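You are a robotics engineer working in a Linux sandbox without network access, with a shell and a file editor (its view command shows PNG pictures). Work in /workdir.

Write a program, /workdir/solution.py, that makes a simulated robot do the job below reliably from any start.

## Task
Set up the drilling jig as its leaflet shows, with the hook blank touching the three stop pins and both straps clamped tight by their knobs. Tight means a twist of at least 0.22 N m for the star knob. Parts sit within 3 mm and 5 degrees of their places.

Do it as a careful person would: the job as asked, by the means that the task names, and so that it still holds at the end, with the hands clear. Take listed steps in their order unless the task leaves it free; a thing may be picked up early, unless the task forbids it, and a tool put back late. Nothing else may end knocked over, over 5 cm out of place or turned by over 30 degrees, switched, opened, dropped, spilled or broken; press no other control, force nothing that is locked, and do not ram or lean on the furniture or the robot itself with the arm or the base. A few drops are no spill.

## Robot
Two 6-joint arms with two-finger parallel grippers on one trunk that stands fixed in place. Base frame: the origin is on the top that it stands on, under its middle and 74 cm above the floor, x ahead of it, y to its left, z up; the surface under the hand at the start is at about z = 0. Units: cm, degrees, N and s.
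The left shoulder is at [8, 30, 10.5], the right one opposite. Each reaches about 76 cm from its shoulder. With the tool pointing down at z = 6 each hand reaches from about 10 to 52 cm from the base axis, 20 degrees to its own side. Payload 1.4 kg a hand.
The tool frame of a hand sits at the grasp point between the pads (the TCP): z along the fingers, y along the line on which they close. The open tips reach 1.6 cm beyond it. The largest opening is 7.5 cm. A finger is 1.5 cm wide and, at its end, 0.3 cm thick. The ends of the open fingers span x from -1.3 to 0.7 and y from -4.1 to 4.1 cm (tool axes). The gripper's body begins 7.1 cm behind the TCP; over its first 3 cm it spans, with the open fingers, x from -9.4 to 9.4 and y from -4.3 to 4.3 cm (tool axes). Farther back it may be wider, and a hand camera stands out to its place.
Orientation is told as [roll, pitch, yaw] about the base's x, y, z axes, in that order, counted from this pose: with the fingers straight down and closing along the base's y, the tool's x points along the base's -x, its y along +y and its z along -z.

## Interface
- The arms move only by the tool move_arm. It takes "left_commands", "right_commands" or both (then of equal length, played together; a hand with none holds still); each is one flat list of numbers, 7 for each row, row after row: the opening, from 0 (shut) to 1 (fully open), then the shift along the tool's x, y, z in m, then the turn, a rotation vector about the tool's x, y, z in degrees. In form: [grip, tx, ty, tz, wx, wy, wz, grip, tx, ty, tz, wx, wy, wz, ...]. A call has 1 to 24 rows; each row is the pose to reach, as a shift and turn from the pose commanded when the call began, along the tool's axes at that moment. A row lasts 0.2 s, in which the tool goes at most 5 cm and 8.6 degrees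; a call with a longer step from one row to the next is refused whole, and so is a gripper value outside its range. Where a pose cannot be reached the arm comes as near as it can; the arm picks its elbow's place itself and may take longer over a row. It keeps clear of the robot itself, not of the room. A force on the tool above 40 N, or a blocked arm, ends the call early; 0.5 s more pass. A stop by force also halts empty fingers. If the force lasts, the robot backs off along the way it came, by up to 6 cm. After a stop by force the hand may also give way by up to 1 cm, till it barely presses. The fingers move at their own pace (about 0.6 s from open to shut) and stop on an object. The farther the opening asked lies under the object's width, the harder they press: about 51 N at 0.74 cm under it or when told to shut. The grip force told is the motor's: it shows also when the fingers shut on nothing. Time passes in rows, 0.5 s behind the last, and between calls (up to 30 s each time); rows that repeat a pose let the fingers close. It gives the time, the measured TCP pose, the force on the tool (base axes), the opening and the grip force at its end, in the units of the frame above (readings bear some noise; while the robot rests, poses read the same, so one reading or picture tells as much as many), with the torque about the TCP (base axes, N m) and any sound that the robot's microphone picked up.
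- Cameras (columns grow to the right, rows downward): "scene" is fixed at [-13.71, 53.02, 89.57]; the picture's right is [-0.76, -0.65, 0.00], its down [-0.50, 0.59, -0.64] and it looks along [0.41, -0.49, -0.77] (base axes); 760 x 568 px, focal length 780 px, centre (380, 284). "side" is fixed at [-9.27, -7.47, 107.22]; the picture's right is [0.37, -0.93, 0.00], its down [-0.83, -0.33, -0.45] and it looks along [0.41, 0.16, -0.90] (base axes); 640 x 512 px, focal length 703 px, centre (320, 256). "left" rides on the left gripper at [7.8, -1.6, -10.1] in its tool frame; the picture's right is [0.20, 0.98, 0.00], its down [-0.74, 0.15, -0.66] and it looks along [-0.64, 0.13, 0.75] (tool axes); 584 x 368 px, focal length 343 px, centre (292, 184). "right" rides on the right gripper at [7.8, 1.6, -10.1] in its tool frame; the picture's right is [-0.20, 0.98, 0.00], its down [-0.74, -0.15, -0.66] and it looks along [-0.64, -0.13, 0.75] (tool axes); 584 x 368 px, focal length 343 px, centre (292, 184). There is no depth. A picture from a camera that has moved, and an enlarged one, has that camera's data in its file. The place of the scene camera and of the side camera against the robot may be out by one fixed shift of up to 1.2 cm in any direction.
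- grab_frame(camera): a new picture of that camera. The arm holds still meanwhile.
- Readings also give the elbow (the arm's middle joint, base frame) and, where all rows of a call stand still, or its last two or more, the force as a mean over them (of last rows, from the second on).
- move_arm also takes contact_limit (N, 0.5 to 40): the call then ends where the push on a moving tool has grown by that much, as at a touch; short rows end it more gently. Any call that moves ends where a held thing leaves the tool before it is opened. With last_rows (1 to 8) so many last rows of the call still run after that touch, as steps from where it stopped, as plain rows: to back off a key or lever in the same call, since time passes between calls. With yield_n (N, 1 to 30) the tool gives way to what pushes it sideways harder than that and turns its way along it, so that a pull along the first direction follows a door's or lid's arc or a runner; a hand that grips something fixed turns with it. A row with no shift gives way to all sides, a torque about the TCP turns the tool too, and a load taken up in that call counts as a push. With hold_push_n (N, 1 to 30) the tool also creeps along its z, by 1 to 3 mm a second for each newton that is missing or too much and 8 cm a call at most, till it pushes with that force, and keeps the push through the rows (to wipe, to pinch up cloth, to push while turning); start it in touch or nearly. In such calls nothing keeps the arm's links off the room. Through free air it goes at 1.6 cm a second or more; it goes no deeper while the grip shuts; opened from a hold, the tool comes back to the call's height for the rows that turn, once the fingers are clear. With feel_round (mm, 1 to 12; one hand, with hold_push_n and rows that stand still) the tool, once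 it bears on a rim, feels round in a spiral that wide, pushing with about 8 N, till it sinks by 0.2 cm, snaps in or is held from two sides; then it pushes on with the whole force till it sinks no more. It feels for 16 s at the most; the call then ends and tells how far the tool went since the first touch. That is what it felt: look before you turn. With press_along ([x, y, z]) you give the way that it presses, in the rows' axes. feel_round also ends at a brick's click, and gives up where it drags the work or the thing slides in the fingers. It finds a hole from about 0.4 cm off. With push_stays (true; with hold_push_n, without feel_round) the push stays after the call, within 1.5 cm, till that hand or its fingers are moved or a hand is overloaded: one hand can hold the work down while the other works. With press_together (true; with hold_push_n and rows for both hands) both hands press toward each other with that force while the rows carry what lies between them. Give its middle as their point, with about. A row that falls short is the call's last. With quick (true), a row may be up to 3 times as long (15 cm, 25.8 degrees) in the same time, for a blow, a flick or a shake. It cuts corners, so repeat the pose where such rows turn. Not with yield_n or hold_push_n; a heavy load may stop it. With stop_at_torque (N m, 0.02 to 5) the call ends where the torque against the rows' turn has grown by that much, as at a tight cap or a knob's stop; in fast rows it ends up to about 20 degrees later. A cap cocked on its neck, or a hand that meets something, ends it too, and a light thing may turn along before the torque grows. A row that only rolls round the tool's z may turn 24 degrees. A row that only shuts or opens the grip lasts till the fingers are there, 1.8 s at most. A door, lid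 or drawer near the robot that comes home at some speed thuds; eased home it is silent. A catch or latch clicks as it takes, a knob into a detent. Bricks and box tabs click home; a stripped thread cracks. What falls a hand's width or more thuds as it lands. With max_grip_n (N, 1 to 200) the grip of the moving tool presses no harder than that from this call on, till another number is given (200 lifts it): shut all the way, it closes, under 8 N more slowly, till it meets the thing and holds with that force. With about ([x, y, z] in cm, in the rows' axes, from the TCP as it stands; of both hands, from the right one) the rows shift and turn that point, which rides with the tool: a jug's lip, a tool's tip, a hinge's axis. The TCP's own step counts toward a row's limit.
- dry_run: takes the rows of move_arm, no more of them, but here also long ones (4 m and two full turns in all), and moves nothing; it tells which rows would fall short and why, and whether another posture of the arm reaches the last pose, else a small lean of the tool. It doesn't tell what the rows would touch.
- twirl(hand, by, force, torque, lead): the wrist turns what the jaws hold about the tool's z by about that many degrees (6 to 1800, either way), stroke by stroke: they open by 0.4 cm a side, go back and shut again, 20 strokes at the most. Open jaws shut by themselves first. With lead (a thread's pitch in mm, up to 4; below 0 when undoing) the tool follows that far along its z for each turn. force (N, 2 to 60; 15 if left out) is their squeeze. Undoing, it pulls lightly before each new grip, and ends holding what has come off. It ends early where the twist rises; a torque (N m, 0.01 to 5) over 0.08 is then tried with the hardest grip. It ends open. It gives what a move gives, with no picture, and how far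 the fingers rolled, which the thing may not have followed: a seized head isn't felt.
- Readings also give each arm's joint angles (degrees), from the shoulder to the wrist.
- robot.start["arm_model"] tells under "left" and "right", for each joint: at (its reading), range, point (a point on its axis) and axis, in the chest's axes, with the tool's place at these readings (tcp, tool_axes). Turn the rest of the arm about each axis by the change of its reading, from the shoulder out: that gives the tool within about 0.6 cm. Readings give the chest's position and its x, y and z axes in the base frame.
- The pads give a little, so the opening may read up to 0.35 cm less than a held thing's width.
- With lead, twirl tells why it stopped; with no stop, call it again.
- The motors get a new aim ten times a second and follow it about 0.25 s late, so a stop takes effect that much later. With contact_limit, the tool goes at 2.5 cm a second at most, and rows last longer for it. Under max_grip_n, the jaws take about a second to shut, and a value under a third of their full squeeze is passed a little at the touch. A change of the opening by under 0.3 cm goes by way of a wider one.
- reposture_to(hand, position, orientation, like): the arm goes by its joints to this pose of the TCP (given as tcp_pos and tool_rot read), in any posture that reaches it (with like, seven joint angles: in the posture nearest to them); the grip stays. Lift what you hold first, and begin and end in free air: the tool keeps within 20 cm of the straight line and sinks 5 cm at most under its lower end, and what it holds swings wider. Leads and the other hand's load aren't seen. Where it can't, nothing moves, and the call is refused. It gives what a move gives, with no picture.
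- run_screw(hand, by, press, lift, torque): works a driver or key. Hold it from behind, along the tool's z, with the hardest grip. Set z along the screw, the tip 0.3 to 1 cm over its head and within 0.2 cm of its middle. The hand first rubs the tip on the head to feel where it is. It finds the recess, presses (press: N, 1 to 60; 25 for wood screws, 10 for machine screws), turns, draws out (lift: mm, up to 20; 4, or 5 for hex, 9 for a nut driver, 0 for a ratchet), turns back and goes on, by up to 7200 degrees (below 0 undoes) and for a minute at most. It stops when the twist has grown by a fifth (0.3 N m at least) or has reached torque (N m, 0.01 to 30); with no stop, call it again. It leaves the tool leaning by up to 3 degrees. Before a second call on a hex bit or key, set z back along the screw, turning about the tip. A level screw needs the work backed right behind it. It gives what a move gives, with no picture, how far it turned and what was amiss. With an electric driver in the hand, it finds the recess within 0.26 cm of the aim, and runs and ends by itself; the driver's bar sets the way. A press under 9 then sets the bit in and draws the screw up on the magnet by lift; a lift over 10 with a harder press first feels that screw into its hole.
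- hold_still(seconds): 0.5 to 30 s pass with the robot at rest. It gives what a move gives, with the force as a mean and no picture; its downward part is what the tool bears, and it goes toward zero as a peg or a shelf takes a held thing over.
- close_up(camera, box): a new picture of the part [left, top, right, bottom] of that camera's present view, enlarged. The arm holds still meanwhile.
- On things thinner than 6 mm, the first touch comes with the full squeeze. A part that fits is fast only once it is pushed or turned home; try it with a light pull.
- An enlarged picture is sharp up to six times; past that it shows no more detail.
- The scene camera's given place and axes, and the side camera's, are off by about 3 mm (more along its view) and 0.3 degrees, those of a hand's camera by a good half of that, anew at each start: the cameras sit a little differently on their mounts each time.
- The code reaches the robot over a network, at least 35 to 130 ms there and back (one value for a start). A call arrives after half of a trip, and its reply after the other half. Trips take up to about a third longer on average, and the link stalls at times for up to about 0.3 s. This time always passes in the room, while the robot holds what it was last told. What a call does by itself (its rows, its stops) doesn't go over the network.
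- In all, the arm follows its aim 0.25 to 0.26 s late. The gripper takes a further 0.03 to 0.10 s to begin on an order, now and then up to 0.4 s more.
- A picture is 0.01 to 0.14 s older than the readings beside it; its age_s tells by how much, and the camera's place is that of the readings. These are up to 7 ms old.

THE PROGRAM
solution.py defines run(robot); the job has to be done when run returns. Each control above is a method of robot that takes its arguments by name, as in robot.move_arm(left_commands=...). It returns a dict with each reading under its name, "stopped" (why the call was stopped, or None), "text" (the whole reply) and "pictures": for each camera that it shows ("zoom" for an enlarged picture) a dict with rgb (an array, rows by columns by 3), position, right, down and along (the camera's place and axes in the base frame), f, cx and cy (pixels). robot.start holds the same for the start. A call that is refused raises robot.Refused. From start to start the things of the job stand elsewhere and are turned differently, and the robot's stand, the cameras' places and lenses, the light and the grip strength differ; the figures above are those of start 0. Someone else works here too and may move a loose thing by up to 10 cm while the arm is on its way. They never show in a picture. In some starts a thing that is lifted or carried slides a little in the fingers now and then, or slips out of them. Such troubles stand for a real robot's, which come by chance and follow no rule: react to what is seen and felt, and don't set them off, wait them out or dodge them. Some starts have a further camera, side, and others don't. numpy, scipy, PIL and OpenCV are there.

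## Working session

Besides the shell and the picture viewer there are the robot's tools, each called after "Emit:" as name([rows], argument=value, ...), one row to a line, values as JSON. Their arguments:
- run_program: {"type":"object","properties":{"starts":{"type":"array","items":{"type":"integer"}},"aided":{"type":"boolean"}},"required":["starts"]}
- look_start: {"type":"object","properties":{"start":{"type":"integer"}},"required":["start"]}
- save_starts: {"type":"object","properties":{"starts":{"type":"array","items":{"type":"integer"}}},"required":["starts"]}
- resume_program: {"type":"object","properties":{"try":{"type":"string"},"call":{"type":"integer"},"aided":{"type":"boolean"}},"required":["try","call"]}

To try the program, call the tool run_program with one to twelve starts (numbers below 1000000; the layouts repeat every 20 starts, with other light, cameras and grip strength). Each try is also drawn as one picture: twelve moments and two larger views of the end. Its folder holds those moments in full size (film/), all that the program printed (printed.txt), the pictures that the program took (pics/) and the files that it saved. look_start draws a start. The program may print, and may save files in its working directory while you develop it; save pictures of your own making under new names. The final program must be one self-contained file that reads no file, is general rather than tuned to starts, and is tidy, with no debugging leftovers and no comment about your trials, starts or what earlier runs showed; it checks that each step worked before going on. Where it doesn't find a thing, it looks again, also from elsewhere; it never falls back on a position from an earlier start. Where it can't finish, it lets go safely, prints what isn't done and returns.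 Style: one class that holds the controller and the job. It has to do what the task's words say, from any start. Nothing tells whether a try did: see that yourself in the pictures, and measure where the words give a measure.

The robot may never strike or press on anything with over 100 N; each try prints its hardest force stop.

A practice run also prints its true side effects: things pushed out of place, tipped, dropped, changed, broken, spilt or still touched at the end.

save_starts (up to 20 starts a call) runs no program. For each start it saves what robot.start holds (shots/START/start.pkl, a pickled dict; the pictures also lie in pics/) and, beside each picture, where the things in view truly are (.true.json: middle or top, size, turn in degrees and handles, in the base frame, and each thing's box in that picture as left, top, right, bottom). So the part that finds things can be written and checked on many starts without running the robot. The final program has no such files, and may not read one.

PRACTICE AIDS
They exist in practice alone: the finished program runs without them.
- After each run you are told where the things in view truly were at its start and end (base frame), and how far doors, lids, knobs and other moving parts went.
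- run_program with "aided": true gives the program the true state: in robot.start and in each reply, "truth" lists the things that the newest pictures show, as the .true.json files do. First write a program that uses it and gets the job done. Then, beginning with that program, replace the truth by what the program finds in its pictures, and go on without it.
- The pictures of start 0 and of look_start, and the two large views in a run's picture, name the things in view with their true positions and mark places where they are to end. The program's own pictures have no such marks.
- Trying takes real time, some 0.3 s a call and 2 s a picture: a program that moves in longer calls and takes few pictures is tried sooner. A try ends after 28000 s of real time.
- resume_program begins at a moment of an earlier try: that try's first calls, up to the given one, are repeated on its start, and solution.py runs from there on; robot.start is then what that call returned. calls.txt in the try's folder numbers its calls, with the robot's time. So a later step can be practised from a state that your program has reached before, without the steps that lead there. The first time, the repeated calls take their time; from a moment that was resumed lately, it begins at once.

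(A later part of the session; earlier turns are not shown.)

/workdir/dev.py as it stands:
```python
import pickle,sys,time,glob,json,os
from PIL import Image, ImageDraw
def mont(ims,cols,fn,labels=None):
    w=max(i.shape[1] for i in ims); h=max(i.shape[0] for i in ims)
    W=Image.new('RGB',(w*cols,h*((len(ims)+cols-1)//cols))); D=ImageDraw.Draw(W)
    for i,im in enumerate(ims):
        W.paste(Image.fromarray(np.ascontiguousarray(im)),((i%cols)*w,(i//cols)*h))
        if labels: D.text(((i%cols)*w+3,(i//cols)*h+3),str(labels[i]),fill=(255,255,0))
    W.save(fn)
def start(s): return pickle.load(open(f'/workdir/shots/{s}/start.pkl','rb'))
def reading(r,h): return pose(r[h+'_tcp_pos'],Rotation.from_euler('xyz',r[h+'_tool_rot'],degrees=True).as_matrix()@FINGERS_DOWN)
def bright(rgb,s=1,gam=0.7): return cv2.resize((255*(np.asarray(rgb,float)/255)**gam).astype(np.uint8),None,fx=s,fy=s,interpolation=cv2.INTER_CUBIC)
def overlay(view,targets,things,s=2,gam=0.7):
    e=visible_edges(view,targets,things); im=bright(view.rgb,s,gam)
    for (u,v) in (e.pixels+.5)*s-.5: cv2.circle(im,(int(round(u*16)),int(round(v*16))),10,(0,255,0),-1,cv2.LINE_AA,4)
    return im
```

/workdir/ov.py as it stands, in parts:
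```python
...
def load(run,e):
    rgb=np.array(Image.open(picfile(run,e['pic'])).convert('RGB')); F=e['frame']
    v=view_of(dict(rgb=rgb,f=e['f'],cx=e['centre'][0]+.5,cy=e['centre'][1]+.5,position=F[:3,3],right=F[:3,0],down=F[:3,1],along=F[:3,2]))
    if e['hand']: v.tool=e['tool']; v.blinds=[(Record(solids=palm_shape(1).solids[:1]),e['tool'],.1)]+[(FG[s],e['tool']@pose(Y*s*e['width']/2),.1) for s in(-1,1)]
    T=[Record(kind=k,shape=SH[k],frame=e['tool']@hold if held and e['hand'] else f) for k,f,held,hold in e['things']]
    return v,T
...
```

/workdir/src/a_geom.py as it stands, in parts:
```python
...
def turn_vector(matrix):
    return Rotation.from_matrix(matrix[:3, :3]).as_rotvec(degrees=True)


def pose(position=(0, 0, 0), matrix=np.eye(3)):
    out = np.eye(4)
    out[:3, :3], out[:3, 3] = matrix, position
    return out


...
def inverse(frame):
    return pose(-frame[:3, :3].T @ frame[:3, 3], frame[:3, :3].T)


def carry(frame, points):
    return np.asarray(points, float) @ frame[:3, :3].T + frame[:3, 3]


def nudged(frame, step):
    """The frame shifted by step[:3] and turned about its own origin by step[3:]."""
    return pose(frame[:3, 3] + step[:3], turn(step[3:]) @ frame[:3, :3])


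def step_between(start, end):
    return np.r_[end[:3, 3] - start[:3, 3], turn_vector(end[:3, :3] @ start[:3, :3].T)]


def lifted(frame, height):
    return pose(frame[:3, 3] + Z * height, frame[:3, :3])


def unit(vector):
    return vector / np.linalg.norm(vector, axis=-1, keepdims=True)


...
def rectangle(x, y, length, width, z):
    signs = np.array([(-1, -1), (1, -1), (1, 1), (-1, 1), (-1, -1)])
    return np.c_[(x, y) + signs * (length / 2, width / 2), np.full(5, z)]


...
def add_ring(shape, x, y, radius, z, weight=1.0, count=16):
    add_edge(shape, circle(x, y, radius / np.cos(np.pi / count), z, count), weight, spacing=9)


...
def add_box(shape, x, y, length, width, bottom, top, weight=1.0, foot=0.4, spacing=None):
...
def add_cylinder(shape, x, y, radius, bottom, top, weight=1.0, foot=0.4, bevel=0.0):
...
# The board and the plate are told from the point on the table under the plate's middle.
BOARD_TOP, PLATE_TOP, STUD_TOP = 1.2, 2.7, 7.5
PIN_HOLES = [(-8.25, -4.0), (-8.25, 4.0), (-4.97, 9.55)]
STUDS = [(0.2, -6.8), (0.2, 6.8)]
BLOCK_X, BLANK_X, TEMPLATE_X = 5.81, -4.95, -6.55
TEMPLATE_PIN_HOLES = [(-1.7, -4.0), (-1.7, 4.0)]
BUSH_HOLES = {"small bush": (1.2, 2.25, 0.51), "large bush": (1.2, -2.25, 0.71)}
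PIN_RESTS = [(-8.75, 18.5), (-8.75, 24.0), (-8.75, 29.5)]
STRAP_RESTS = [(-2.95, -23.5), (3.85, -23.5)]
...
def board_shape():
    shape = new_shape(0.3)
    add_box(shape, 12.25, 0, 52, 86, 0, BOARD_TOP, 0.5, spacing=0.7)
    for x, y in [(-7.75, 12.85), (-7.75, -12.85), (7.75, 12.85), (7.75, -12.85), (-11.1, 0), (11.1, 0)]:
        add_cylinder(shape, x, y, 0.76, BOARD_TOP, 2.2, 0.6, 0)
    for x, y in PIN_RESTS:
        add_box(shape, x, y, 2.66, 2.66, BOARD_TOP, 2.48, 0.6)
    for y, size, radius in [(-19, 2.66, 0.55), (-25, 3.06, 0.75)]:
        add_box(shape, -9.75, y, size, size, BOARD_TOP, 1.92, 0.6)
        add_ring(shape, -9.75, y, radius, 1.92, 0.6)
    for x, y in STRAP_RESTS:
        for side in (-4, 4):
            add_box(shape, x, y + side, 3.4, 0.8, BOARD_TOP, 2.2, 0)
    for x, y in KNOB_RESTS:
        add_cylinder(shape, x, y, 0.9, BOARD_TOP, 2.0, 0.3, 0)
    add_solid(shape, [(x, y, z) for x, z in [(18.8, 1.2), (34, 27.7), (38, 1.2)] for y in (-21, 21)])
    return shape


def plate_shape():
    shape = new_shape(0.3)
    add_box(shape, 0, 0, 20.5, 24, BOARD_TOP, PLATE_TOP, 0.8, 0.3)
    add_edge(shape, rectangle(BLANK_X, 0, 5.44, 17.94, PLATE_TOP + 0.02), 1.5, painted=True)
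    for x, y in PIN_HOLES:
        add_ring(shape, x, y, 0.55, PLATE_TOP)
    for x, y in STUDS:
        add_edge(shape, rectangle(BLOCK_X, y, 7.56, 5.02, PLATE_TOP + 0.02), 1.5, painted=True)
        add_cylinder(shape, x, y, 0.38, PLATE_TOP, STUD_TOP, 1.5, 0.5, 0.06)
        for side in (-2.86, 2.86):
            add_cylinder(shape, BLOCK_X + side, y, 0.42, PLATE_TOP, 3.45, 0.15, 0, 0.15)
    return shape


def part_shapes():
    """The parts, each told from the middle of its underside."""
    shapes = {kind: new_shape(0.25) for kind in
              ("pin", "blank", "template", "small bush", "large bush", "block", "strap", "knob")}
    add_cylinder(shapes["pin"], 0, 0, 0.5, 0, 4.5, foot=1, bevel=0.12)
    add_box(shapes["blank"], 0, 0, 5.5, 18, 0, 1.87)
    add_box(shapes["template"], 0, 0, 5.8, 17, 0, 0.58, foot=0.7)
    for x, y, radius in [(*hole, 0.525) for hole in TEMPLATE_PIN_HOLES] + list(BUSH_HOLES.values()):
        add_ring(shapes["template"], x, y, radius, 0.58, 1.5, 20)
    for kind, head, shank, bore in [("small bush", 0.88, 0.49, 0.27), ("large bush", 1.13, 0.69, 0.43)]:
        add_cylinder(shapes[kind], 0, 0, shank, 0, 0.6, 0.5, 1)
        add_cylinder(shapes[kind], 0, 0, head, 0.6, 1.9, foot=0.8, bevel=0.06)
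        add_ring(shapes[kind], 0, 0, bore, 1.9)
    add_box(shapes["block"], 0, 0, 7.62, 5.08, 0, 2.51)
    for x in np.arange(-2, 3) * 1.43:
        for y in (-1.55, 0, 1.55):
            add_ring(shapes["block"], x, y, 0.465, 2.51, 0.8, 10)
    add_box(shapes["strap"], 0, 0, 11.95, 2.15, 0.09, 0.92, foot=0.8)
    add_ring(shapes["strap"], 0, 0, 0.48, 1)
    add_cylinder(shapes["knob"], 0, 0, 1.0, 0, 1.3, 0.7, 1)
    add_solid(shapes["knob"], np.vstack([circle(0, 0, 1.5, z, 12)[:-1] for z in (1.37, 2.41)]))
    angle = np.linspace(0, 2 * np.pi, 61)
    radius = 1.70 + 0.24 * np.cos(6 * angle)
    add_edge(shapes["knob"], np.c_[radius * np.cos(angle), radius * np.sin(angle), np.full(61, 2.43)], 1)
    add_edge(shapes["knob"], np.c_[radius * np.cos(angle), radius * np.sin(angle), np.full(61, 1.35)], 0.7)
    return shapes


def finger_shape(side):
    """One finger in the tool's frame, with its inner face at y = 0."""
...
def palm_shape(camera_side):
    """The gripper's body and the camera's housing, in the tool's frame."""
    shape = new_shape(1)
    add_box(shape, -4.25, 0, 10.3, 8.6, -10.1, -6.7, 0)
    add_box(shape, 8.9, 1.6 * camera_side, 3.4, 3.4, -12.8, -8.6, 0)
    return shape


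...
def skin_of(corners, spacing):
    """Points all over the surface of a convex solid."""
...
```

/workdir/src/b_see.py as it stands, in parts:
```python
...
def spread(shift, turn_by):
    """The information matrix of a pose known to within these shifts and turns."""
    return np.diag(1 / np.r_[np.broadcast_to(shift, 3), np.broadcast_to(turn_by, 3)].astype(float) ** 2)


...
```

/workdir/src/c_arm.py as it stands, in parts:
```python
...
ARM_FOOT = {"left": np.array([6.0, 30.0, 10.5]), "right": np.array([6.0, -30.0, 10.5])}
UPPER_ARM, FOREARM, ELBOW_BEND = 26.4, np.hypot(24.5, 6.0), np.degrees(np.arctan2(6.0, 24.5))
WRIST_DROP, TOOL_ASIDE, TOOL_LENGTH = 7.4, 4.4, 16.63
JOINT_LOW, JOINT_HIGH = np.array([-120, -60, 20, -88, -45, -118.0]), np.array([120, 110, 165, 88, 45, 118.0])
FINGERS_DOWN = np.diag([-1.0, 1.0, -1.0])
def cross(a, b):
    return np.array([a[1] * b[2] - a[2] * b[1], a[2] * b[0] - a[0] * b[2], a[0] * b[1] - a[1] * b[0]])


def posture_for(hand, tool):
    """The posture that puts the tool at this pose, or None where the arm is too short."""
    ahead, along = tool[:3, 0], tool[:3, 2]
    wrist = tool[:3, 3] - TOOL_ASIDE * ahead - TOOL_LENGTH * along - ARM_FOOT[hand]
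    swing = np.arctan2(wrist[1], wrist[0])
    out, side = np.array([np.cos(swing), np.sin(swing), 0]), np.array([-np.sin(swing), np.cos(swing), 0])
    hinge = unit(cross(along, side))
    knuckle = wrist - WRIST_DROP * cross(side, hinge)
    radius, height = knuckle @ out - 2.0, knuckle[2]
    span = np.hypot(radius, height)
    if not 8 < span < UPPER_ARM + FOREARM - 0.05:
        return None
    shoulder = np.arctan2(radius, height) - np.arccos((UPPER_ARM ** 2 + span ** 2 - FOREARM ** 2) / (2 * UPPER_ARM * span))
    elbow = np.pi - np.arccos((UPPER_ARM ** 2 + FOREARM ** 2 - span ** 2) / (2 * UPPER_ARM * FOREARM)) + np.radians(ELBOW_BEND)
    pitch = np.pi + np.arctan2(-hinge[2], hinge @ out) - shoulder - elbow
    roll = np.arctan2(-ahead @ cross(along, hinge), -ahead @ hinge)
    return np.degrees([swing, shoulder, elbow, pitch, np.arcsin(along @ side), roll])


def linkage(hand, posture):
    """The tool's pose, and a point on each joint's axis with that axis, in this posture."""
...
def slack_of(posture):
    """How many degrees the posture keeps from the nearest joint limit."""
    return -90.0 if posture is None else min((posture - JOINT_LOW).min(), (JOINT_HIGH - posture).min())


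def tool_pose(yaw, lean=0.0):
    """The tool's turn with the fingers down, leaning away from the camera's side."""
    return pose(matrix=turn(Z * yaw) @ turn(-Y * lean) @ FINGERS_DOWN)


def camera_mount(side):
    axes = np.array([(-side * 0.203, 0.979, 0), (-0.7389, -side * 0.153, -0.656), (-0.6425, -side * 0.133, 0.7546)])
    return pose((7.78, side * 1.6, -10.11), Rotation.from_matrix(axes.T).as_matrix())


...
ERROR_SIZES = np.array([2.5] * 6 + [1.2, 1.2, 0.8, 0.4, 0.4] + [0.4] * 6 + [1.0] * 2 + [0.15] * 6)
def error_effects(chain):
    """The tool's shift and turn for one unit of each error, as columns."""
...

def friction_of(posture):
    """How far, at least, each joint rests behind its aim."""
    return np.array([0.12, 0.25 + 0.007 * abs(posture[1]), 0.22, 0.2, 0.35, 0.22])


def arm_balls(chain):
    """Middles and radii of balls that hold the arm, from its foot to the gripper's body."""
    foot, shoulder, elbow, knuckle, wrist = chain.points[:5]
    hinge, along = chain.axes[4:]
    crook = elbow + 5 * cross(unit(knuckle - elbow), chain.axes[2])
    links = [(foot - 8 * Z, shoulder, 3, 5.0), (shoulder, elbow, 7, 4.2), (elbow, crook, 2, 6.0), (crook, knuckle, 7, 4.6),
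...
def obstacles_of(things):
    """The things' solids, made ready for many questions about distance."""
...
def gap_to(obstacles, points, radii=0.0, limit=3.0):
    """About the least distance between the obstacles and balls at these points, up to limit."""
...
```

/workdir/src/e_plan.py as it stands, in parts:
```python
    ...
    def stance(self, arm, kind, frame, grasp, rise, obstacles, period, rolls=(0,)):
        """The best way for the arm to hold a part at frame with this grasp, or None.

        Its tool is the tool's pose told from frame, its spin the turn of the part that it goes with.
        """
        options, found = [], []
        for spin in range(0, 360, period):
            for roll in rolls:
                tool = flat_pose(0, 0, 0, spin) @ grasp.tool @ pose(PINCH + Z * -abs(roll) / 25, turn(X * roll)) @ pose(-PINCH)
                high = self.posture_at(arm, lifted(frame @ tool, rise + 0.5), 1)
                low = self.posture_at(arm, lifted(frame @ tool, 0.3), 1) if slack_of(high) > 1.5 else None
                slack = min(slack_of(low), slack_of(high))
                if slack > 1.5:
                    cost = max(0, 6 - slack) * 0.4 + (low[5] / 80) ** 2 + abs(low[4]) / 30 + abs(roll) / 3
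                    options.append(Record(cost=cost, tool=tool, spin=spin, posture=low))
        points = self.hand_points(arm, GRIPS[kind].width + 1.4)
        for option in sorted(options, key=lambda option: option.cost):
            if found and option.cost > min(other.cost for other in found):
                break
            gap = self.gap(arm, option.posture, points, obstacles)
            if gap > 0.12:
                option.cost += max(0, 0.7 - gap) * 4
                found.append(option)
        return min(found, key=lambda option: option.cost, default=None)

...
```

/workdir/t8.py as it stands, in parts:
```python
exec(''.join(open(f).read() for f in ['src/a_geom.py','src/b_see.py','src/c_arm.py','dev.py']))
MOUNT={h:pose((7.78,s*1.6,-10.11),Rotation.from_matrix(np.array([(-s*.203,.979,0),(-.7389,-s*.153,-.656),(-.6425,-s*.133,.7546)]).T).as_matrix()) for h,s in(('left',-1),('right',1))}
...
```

```bash
cd /workdir && mkdir -p old && cp -r src old/src_008 && python3 - <<'E'
import re
def sub(fn,pairs):
    s=open(fn).read()
    for a,b in pairs:
        assert s.count(a)==1,(fn,a,s.count(a))
        s=s.replace(a,b)
    open(fn,'w').write(s)
sub('src/a_geom.py',[
('''def lifted(frame, height):''','''def step_carrier(lever):
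    """The matrix that tells a body's small step at one point from its step at another, lever before it."""
    return np.block([[np.eye(3), np.radians(np.cross(np.eye(3), lever)).T], [np.zeros((3, 3)), np.eye(3)]])


def lifted(frame, height):'''),
('''BOARD_TOP, PLATE_TOP, STUD_TOP = 1.2, 2.7, 7.5
PIN_HOLES = [(-8.25, -4.0), (-8.25, 4.0), (-4.97, 9.55)]
STUDS = [(0.2, -6.8), (0.2, 6.8)]
BLOCK_X, BLANK_X, TEMPLATE_X = 5.81, -4.95, -6.55
TEMPLATE_PIN_HOLES = [(-1.7, -4.0), (-1.7, 4.0)]''','''BOARD_TOP, HOLE_BOTTOM, PLATE_TOP, BLANK_TOP, BLOCK_TOP, KNOB_SEAT, STUD_TOP = 1.2, 1.6, 2.75, 4.66, 5.29, 6.3, 7.5
PIN_HOLES = [(-8.25, -4.0), (-8.25, 4.0), (-4.99, 9.55)]
STUDS = [(0.15, -6.82), (0.15, 6.82)]
BLOCK_X, BLANK_X, TEMPLATE_X = 5.77, -4.99, -6.56
TEMPLATE_PIN_HOLES = [(-1.69, -4.0), (-1.69, 4.0)]'''),
('[(-8.75, 18.5), (-8.75, 24.0), (-8.75, 29.5)]','[(-8.76, 18.5), (-8.76, 24.0), (-8.76, 29.5)]'),
('[(-7.75, 12.85), (-7.75, -12.85), (7.75, 12.85), (7.75, -12.85), (-11.1, 0), (11.1, 0)]','[(-7.76, 12.87), (-7.76, -12.87), (7.76, 12.87), (7.76, -12.87), (-11.13, 0), (11.13, 0)]'),
('BOARD_TOP, 2.48, 0.6)','BOARD_TOP, 2.5, 0.6)'),
('add_box(shape, 0, 0, 20.5, 24, BOARD_TOP, PLATE_TOP, 0.8, 0.3)','add_box(shape, 0, 0, 20.5, 24, BOARD_TOP, PLATE_TOP - 0.04, 0.8, 0.3)'),
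('rectangle(BLANK_X, 0, 5.44, 17.94, PLATE_TOP + 0.02)','rectangle(BLANK_X, 0, 5.42, 17.94, PLATE_TOP + 0.02)'),
('add_ring(shape, x, y, 0.55, PLATE_TOP)','add_ring(shape, x, y, 0.537, PLATE_TOP - 0.04)'),
('add_cylinder(shape, x, y, 0.38, PLATE_TOP','add_cylinder(shape, x, y, 0.375, PLATE_TOP'),
('add_box(shapes["template"], 0, 0, 5.8, 17, 0, 0.58, foot=0.7)','add_box(shapes["template"], 0, 0, 5.8, 17, 0.02, 0.56, foot=0.7)'),
('x, y, radius, 0.58, 1.5, 20)','x, y, radius, 0.56, 1.5, 20)'),
('11.95, 2.15, 0.09','11.95, 2.13, 0.09'),
('add_cylinder(shapes["knob"], 0, 0, 1.0, 0, 1.3, 0.7, 1)','add_cylinder(shapes["knob"], 0, 0, 1.03, 0, 1.3, 0.7, 1)'),
('for z in (1.37, 2.41)]','for z in (1.33, 2.38)]'),
('radius = 1.70 + 0.24 *','radius = 1.71 + 0.23 *'),
('np.full(61, 2.43)','np.full(61, 2.40)'),('np.full(61, 1.35)','np.full(61, 1.30)'),
])
sub('src/c_arm.py',[
('np.array([-120, -60, 20, -88, -45, -118.0])','np.array([-120, -60, 28, -88, -45, -118.0])'),
('"""The posture that puts the tool at this pose, or None where the arm is too short."""','"""The posture that puts the tool at this pose; out of reach, it breaks a joint\'s limit."""'),
('''    span = np.hypot(radius, height)
    if not 8 < span < UPPER_ARM + FOREARM - 0.05:
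        return None
''','''    span = np.clip(np.hypot(radius, height), 2, UPPER_ARM + FOREARM - 1e-6)
'''),
('return -90.0 if posture is None else min(','return min('),
('''def friction_of(posture):
    """How far, at least, each joint rests behind its aim."""
    return np.array([0.12, 0.25 + 0.007 * abs(posture[1]), 0.22, 0.2, 0.35, 0.22])
''','''def friction_of(posture):
    """About how far each joint rests behind its aim."""
    return np.array([0.15, 0.12 + 0.0075 * abs(posture[1]), 0.26, 0.22, 0.27, 0.21])


def sag_of(chain, mass, point):
    """About how far each joint gives way to a mass (kg) at a point."""
    torques = (np.cross(point - chain.points, -0.0981 * mass * Z) * chain.axes).sum(axis=1)
    return torques * (0.45, 0.45, 0.45, 1.5, 2.3, 2.3)
'''),
])
E
cat > src/d_job.py <<'E'


# ---------------------------------------------------------------- the job

# How each part is held: its mass, its width between the pads, how high the fingertips stay over its underside,
# the hand's yaws on it and offsets along it, the turn after which it looks the same, how far it is
# lifted straight, and how deep it goes into (or over) what takes it. A push is planned like a grasp.
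GRIPS = {kind: Record(mass=mass, width=width, tip=tip, yaws=yaws, offsets=offsets, period=period, rise=rise, depth=depth)
         for kind, mass, width, tip, yaws, offsets, period, rise, depth in [
             ("pin", 0.03, 1.0, 2.55, [0], [0], 15, 1.7, 1.15),
             ("blank", 0.11, 5.5, 0.45, [90], [0, 1.5, -1.5], 180, 0.3, 0.0),
             ("template", 0.1, 5.8, 0.04, [90, -90], [0, 1.5, -1.5], 360, 0.5, 1.42),
             ("small bush", 0.03, 1.76, 0.8, [0], [0], 15, 0.3, 0.58),
             ("large bush", 0.05, 2.26, 0.8, [0], [0], 15, 0.3, 0.58),
             ("block", 0.5, 5.08, 0.8, [0], [0, 1], 180, 0.3, 0.73),
             ("strap", 0.2, 2.2, 0.1, [0], [0, 1.2, 2.4], 180, 0.5, 2.2),
             ("knob", 0.02, 3.8, 1.05, [0], [0], 15, 1.8, 0.4),
             ("push", 0.0, -1.4, 0.5, [0], [0], 180, 2.0, 0.0)]}
PINCH = np.array([-0.1, 0.0, 0.9])
FULL_OPENING = 7.5
# A small detour before each peck makes every joint take up its play on the same side.
DETOUR = np.array([0.45, 0.0, 0.0, 0.3, -0.5, 0.5])


class Trouble(Exception):
    """A step did not go as planned."""


class JigJob:
    """Controls both arms and sets up the jig. Places are told in the base frame, anchored on the plate."""

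    def __init__(self, robot):
        self.robot, self.shapes = robot, part_shapes()
        self.skins = {kind: np.vstack([skin_of(corners, 0.7) for corners in shape.corners])
                      for kind, shape in self.shapes.items()}
        self.fingers = {side: finger_shape(side) for side in (-1, 1)}
        self.finger_skins = {side: np.vstack([skin_of(corners, spacing) for corners, spacing
                                              in zip(shape.corners, (0.45, 0.8, 1.8, 1.8))])
                             for side, shape in self.fingers.items()}
        self.arms = [self.new_arm("left", -1), self.new_arm("right", 1)]
        self.things, self.fixtures = [], []
        self.note(robot.start)
        for arm in self.arms:
            arm.aim, arm.opening = arm.posture, min(arm.width, FULL_OPENING)
            self.doubt_aim(arm)

    @staticmethod
    def new_arm(hand, side):
        """An arm's state: error is what its readings are out by, traits scale its friction and its sag."""
        palm = palm_shape(side)
        return Record(hand=hand, side=side, mount=camera_mount(side), palm=palm, posture=None, held=None, parked=False,
                      palm_skin=np.vstack([skin_of(corners, 1.5) for corners in palm.corners]),
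                      error=np.zeros(len(ERROR_SIZES)), doubt=np.diag(ERROR_SIZES ** 2),
                      traits=np.ones(12), lag_doubt=np.diag([0.0] * 6 + [0.25 ** 2] * 6 + [0.4 ** 2] * 6))

    def other(self, arm):
        return self.arms[arm is self.arms[0]]

    # ------------------------------------------------------------ where the hands are

    def note(self, reply):
        """Takes in the readings of a reply."""
        for arm in self.arms:
            turned = Rotation.from_euler("xyz", reply[arm.hand + "_tool_rot"], degrees=True).as_matrix()
            posture = posture_for(arm.hand, pose(reply[arm.hand + "_tcp_pos"], turned @ FINGERS_DOWN))
            if arm.posture is not None:
                self.forget_play(arm, np.exp(-np.abs(posture - arm.posture) / 3))
            arm.posture, arm.width = posture, reply[arm.hand + "_grip_width"]
            arm.force, arm.torque = (np.array(reply[f"{arm.hand}_wrist_{name}"]) for name in ("force", "torque"))

    @staticmethod
    def forget_play(arm, kept):
        kept = np.r_[np.ones(len(ERROR_SIZES) - 6), np.broadcast_to(kept, 6)]
        arm.error = arm.error * kept
        arm.doubt = arm.doubt * np.outer(kept, kept) + np.diag((1 - kept ** 2) * ERROR_SIZES ** 2)

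    @staticmethod
    def tool(arm, posture=None):
        """Where the tool truly is, in the present posture or another."""
        chain = linkage(arm.hand, arm.posture if posture is None else posture)
        return nudged(chain.tool, error_effects(chain) @ arm.error)

    def posture_at(self, arm, tool, rounds=2):
        """The posture that truly puts the tool there."""
        reading, posture = tool, posture_for(arm.hand, tool)
        for _ in range(rounds):
            reading = nudged(reading, step_between(self.tool(arm, posture), tool))
            posture = posture_for(arm.hand, reading)
        return posture

    def posture_near(self, arm, tool):
        """Like posture_at, but the tool leans outward as far as its reach calls for."""
        side = unit(cross(Z, tool[:3, 3] - ARM_FOOT[arm.hand]))
        for lean in range(50):
            posture = self.posture_at(arm, nudged(tool, np.r_[0, 0, 0, -lean * side]))
            if slack_of(posture) > 0.7:
                return posture
        raise Trouble("a pose is out of reach")

    # ------------------------------------------------------------ how the soft joints follow their aim

    @staticmethod
    def lag_effects(arm, posture, ways):
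        """How far the aim has to lead joints that last moved these ways, for one unit of each trait."""
        sag = np.zeros(6)
        if arm.held:
            chain = linkage(arm.hand, posture)
            sag = sag_of(chain, GRIPS[arm.held.kind].mass, (chain.tool @ arm.held.hold)[:3, 3])
        return np.c_[np.diag(friction_of(posture) * ways), np.diag(-sag)]

    @staticmethod
    def doubt_aim(arm, share=1.0):
        """Allows for the commanded pose not being where it is thought to be, as after a stop."""
        carrier = step_carrier(-linkage(arm.hand, arm.posture).tool[:3, 3])
        arm.lag_doubt[:6, :6] += share ** 2 * carrier @ np.linalg.inv(spread(0.4, 0.6)) @ carrier.T

    def learn_lag(self, arm, ways, runs):
        """Learns the commanded pose and the traits from where the joints came to rest in free air."""
        chain = linkage(arm.hand, arm.posture)
        to_joints = np.linalg.inv(error_effects(chain)[:, :6])
        effects = np.c_[-to_joints @ step_carrier(chain.tool[:3, 3]), self.lag_effects(arm, arm.posture, ways)]
        miss = arm.aim - arm.posture - effects[:, 6:] @ arm.traits
        noise = to_joints @ np.linalg.inv(spread(0.07, 0.1)) @ to_joints.T
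        noise += np.diag(0.09 ** 2 + (runs < 0.3) * friction_of(arm.posture) ** 2)
        surprise = miss @ np.linalg.solve(effects @ arm.lag_doubt @ effects.T + noise, miss)
        self.doubt_aim(arm, 1.0 if surprise > 30 else 0.04)
        gain = arm.lag_doubt @ effects.T @ np.linalg.inv(effects @ arm.lag_doubt @ effects.T + noise)
        change = gain @ miss
        arm.aim, arm.traits = arm.aim - effects[:, :6] @ change[:6], np.clip(arm.traits + change[6:], 0.2, 2.5)
        arm.lag_doubt = arm.lag_doubt - gain @ effects @ arm.lag_doubt

    # ------------------------------------------------------------ moving

    def send(self, arm, aims, opening=None, **options):
        """Plays the aims as rows. Returns why the last call was stopped, or None."""
        arm.opening = arm.opening if opening is None else float(np.clip(opening, 0, FULL_OPENING))
        arm.parked = False
        for first in range(0, len(aims), 24):
            back, rows = inverse(linkage(arm.hand, arm.aim).tool), []
            for aim in aims[first:first + 24]:
                step = back @ linkage(arm.hand, aim).tool
                rows += [arm.opening / FULL_OPENING, *step[:3, 3] / 100, *turn_vector(step)]
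            reply = self.robot.move_arm(**{arm.hand + "_commands": [float(value) for value in rows]}, **options)
            self.note(reply)
            arm.aim = arm.posture if reply["stopped"] else aim
            if reply["stopped"]:
                self.doubt_aim(arm)
                break
        return reply["stopped"]

    @staticmethod
    def rows_along(arm, knots, pace):
        """Postures through the knots, at most pace cm apart, eased at both ends."""
        knots = np.array(knots)
        tools = [linkage(arm.hand, knot).tool for knot in knots]
        steps = np.array([step_between(a, b) for a, b in zip(tools[:-1], tools[1:])])
        lengths = np.max([np.linalg.norm(steps[:, :3], axis=1), np.linalg.norm(steps[:, 3:], axis=1) / 1.9,
                          np.abs(np.diff(knots, axis=0)) @ (0.6, 0.3, 0.2, 0.1, 0.1, 0.1)], axis=0)
        marks = np.r_[0, np.cumsum(lengths + 1e-6)]
        count = int(marks[-1] / pace * 1.3) + 1
        share = np.arange(1, count + 1) / count
        share -= 0.3 * np.sin(2 * np.pi * share) / (2 * np.pi)
        return list(np.array([np.interp(share * marks[-1], marks, column) for column in knots.T]).T)

    def follow(self, arm, legs, opening=None, pace=3.0, wait=0, free=True, **options):
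        """Moves along legs of knots, after wait rows for the fingers; the aim leads by friction and sag."""
        aims, last, resting, ways, runs = [arm.aim] * wait, arm.posture, arm.posture, np.zeros(6), np.zeros(6)
        for knots, pace in zip(legs, np.broadcast_to(pace, len(legs))):
            for last in self.rows_along(arm, [last] + list(knots), pace):
                step = np.where(np.abs(last - resting) > 0.05, last - resting, 0)
                runs = runs * (step * ways >= 0) + np.abs(step)
                ways, resting = np.where(step, np.sign(step), ways), resting + step
                aims.append(np.clip(last + self.lag_effects(arm, last, ways) @ arm.traits, JOINT_LOW, JOINT_HIGH))
        stopped = self.send(arm, aims, opening, **options)
        if free and not stopped:
            self.learn_lag(arm, ways, runs)
        return stopped

    def line(self, arm, start, end):
        """Knots on the straight way between two poses of the tool."""
        step = step_between(start, end)
        count = int(np.linalg.norm(step[:3]) / 1.5) + 1
        return [self.posture_near(arm, nudged(start, step * (index + 1) / count)) for index in range(count)]

    def shift(self, arm, *tools, pace=1.2, **options):
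        """Moves the tool straight through poses near by."""
        starts = (self.tool(arm), *tools)
        return self.follow(arm, [self.line(arm, a, b) for a, b in zip(starts, tools)], pace=pace, **options)

    def settle(self, arm, tool, across, height):
        """Corrects the tool's pose till it rests this near to the one asked."""
        for _ in range(3):
            miss = step_between(self.tool(arm), tool)
            if np.linalg.norm(miss[:2]) > across or abs(miss[2]) > height or np.linalg.norm(miss[3:]) > 1.2:
                self.shift(arm, tool, pace=0.4)

    def obstacles(self, *spared):
        held = [arm.held for arm in self.arms]
        return obstacles_of([thing for thing in self.fixtures + self.things
                             if not any(thing is other for other in (*spared, *held))])

    def hand_points(self, arm, opening, load=None):
        """Points all over the hand and its load, in the tool's frame."""
        points = [arm.palm_skin] + [skin + Y * side * opening / 2 for side, skin in self.finger_skins.items()]
        return np.vstack(points + ([carry(load.hold, self.skins[load.kind])] if load else []))

    def gap(self, arm, posture, points, obstacles):
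        """The least distance of the hand and the arm from everything else in this posture."""
        chain = linkage(arm.hand, posture)
        tool = nudged(chain.tool, error_effects(chain) @ arm.error)
        balls, radii = arm_balls(chain)
        balls, points = balls + tool[:3, 3] - chain.tool[:3, 3], carry(tool, points)
        others, sizes = arm_balls(linkage(self.other(arm).hand, self.other(arm).rest))
        others, sizes = np.vstack([others, balls[:10]]), np.r_[sizes + 2, radii[:10]]
        to_hand = np.linalg.norm(points[::5, None] - others, axis=2) - sizes
        to_arm = np.linalg.norm(balls[10:, None] - others[:-10], axis=2) - sizes[:-10] - radii[10:, None]
        return min(gap_to(obstacles, points), gap_to(obstacles, balls[6:], radii[6:] + 0.5), to_hand.min(), to_arm.min())

    def travel(self, arm, goal, opening=None):
        """Takes the tool up, across and down to a pose, by the lowest way that is clear."""
        start, obstacles = self.tool(arm), self.obstacles()
        points = self.hand_points(arm, max(arm.width, opening or 0), arm.held)
        best = Record(gap=-9)
        for height in (0, 6, 8, 10, 12, 14, 16, 19):
            tops = [lifted(end, max(0, height - end[2, 3])) for end in (start, goal)]
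            try:
                up, down = self.line(arm, start, tops[0]), self.line(arm, tops[1], goal)
                over = self.posture_near(arm, tops[1])
            except Trouble:
                continue
            drawn_in = [np.r_[end[0], arm.rest[1:5], end[5]] for end in (up[-1], over)]
            for across in ([over], drawn_in + [over]):
                way = up[-1:] + self.rows_along(arm, up[-1:] + across, 1.8)
                gap = min(self.gap(arm, posture, points, obstacles) for posture in way)
                gap -= 0.5 * (len(across) > 1 and height < 12)
                if gap > best.gap + 0.1:
                    best = Record(gap=gap, legs=[up, across, down])
                if best.gap > 1.3:
                    break
            if best.gap > 1.3:
                break
        if best.gap < 0.3:
            raise Trouble("there is no clear way for the arm")
        stopped = self.follow(arm, best.legs, opening, (3.0, 3.4, 2.4))
        if stopped:
            raise Trouble(f"the arm was stopped on its way: {stopped}")

    def park(self, arm):
        if not arm.parked:
            self.travel(arm, self.tool(arm, arm.rest))
            arm.parked = True

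    def choose_rests(self):
        """Gives each arm a drawn-in posture, swung as far out of the way as the room allows."""
        obstacles = self.obstacles()
        for arm in self.arms:
            folded = posture_for(arm.hand, lifted(pose(ARM_FOOT[arm.hand] + 22 * X), 4) @ tool_pose(0))
            for swing in range(60, -1, -5):
                arm.rest = np.r_[-arm.side * swing, folded[1:]]
                balls, radii = arm_balls(linkage(arm.hand, arm.rest))
                if gap_to(obstacles, balls[6:], radii[6:], 6) >= 5:
                    break

E
sed -n '/# -* seeing with the hands/,$p' old/src_008/d_job.py >> src/d_job.py
sed -n 123,166p runs/008_start0/printed.txt | cut -c1-200 | tail -22; grep -A14 '== blank' runs/008_start2/printed.txt | cut -c1-200
```

```text
435|326s       at [0.08 -0.01 2.84 -0.43 -0.24 0.12] F [-1.6  1.8 -1. ] [-0.03  0.02 -0.03] lag [-0.02 0.02 -0.29] sup 0.67 0.70
439|329s       at [-0.13 0.02 1.14 0.81 1.03 -0.31] F [ 2.4 -1.   0. ] [ 0.    0.05 -0.01] lag [0.05 0.03 0.17] sup 0.67 0.80
443|332s       at [0.03 -0.02 1.36 -0.61 -0.97 -0.10] F [-0.5  0.4  0. ] [ 0.02 -0.03  0.  ] lag [-0.01 -0.03 -0.08] sup 0.66 0.66
446|333s       at [0.07 -0.04 1.33 -0.22 -0.36 -0.10] F [-2.3  2.2 -2. ] [-0.02 -0.05  0.  ] lag [-0.03 -0.05 -0.09] sup 0.67 0.67
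453|339s       at [0.00 0.04 0.84 0.08 0.02 0.06] F [-0.6  0.2  1. ] [ 0.01  0.05 -0.01] lag [-0.03 0.05 -0.42] sup 0.67 0.90
453|339s entered
455|341s       at [0.00 0.04 -0.12 0.10 0.05 0.07] F [0.2 0.  5.1] [-0.05 -0.01 -0.01] lag [-0.06 0.03 -0.67] sup 0.67 0.96
457|342s       at [0.01 0.04 -0.13 0.08 0.03 0.06] F [ 2.2 -1.6  7.5] [-0.01  0.    0.  ] lag [-0.08 0.01 -0.95] sup 0.67 0.96
459|344s       at [0.00 0.04 -0.13 -0.05 -0.14 0.06] F [ 2.6 -2.4  8.8] [ 0.08  0.01 -0.01] lag [-0.07 0.02 -1.23] sup 0.67 0.96
461|345s       at [0.00 0.04 -0.13 -0.16 -0.32 0.07] F [ 2.3 -2.  10.7] [0.06 0.02 0.01] lag [-0.06 0.03 -1.52] sup 0.66 0.96
466|350s RESULT pin [0.03 -0.01 -0.15 -0.33 0.15 0.06] 0.65 ([29.8, 13.5, 3.9], -135.0, 0, [1.6, 6.1])
466|350s == blank
485|373s brought left w 5.45 [-0.18 0.01 2.06] [0.25 -0.20 89.86]
486|373s       at [0.26 -0.16 1.31 -0.19 -0.59 0.17] F [ 0.9 -1.2  0.5] [ 0.02  0.02 -0.02] lag [-0.16 -0.05 -0.43] sup 0.59 0.88
490|376s       at [0.32 -0.36 0.20 0.13 -0.19 0.10] F [-1.6  2.5 -2.5] [ 0.02 -0.01  0.02] lag [0.00 -0.09 0.05] sup 0.60 0.91
492|378s       at [0.08 -0.06 0.15 -0.76 -0.77 -0.01] F [ 3.  -3.7  0.1] [ 0.1   0.07 -0.03] lag [-0.39 0.28 0.10] sup 0.58 0.90
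494|379s       at [0.07 -0.05 0.28 -1.43 -1.40 -0.10] F [ 2.7 -4.2  2.1] [ 0.17  0.09 -0.02] lag [-0.64 0.44 -0.16] sup 0.59 0.90
496|380s       at [0.03 -0.06 0.36 -1.90 -1.68 -0.26] F [ 2.3 -4.8  4.2] [0.35 0.01 0.07] lag [-0.74 0.47 -0.49] sup 0.57 0.90
499|383s RESULT blank [-0.00 -0.22 0.04 -0.71 0.76 -0.46] 0.86 ([29.8, 4.0, 3.8], -91.0, 0, [2.8, 4.7])
499|383s == template
515|404s brought left w 5.69 [-0.09 0.01 1.65] [0.18 -0.01 -90.01]
516|404s       at [0.08 -0.14 1.84 -0.46 -0.49 -0.30] F [-0.1  1.4  0.3] [ 0.03  0.09 -0.08] lag [-0.00 0.02 -0.18] sup 0.68 0.85
126|110s == blank
145|140s brought left w 5.45 [-0.07 0.01 1.89] [-0.18 -0.01 90.19]
146|140s       at [0.06 -0.11 1.11 0.12 -0.67 -0.15] F [ 0.3 -0.4  1.3] [ 0.01 -0.02 -0.01] lag [-0.13 0.08 -0.31] sup 0.72 0.88
148|141s       at [0.30 -0.43 0.29 1.11 -0.73 0.29] F [-2.1 -0.8  0.3] [ 0.03 -0.01  0.02] lag [-0.04 0.01 -0.21] sup 0.75 0.87
150|143s       at [0.33 -0.31 0.25 1.40 -0.40 0.16] F [-0.8 -1.1 -0.4] [ 0.16 -0.07  0.09] lag [-0.04 -0.01 0.11] sup 0.74 0.86
156|147s       at [0.34 -0.18 0.34 1.23 -0.40 0.06] F [ 1.5 -3.   3.5] [ 0.29  0.03 -0.02] lag [-0.08 0.01 -0.27] sup 0.73 0.87
163|153s       at [0.31 -0.20 0.22 1.49 -1.18 -0.35] F [ 2.9 -3.2  3.9] [ 0.53  0.06 -0.02] lag [-0.65 0.45 -0.00] sup 0.73 0.87
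165|154s       at [0.30 -0.21 0.24 1.53 -1.76 -0.32] F [ 3.9 -3.8  5. ] [ 0.53  0.14 -0.01] lag [-0.90 0.65 -0.13] sup 0.72 0.86
167|155s       at [0.30 -0.22 0.24 1.54 -1.88 -0.32] F [ 4.5 -4.   7.9] [ 0.46  0.2  -0.02] lag [-0.98 0.77 -0.43] sup 0.72 0.85
170|157s RESULT blank [0.32 -0.26 0.20 2.09 -0.64 -0.17] 0.87 ([30.2, 9.0, 3.8], -91.0, 0, [2.8, 4.7])
170|157s == template
189|176s  look 69 l UNSURE 0.73/14 c0 d [0.00 0.00 0.00 0.00 0.00 0.00] 0.1s
191|183s brought left w 5.74 [1.25 -0.01 1.96] [8.01 -7.80 -90.10]
192|183s       at [0.34 -0.45 2.23 -1.15 -0.73 0.14] F [-1.1  2.7 -0.3] [-0.01  0.05 -0.04] lag [-0.16 0.16 -0.35] sup 0.77 0.89
199|188s       at [0.05 0.07 1.44 0.23 -0.03 -0.01] F [ 0.1 -0.1  1.1] [ 0.11  0.04 -0.04] lag [-0.08 -0.17 -0.31] sup 0.77 0.90
```

```bash
cd /workdir && python3 - <<'E'
import pickle
L=pickle.load(open('runs/008_start0/log.pkl','rb'))
print([(e['n'],e['pic'],e['hand']) for e in L if 578<e['n']<616])
E
sed -n 579,597p runs/008_start0/calls.txt; python3 ov.py 008_start0 195 196 197 201
```

```text
[(579, 193, 'right'), (584, 194, 'left'), (586, 195, 'left'), (589, 196, 'left'), (600, 197, 'right'), (602, 198, 'right'), (606, 199, 'right'), (611, 200, 'right'), (613, 201, 'right'), (615, 202, 'right')]
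579 469.5 s grab_frame
580 475.7 s move_arm
581 478.6 s move_arm
582 484.2 s move_arm
583 487.4 s move_arm
584 487.5 s grab_frame
585 489.2 s move_arm
586 489.3 s grab_frame
587 490.6 s move_arm
588 491.6 s move_arm
589 491.6 s grab_frame
590 492.9 s move_arm
591 493.7 s move_arm
592 494.5 s move_arm
593 495.3 s move_arm
594 496.1 s move_arm
595 496.9 s move_arm
596 502.5 s move_arm
597 508.2 s move_arm
```

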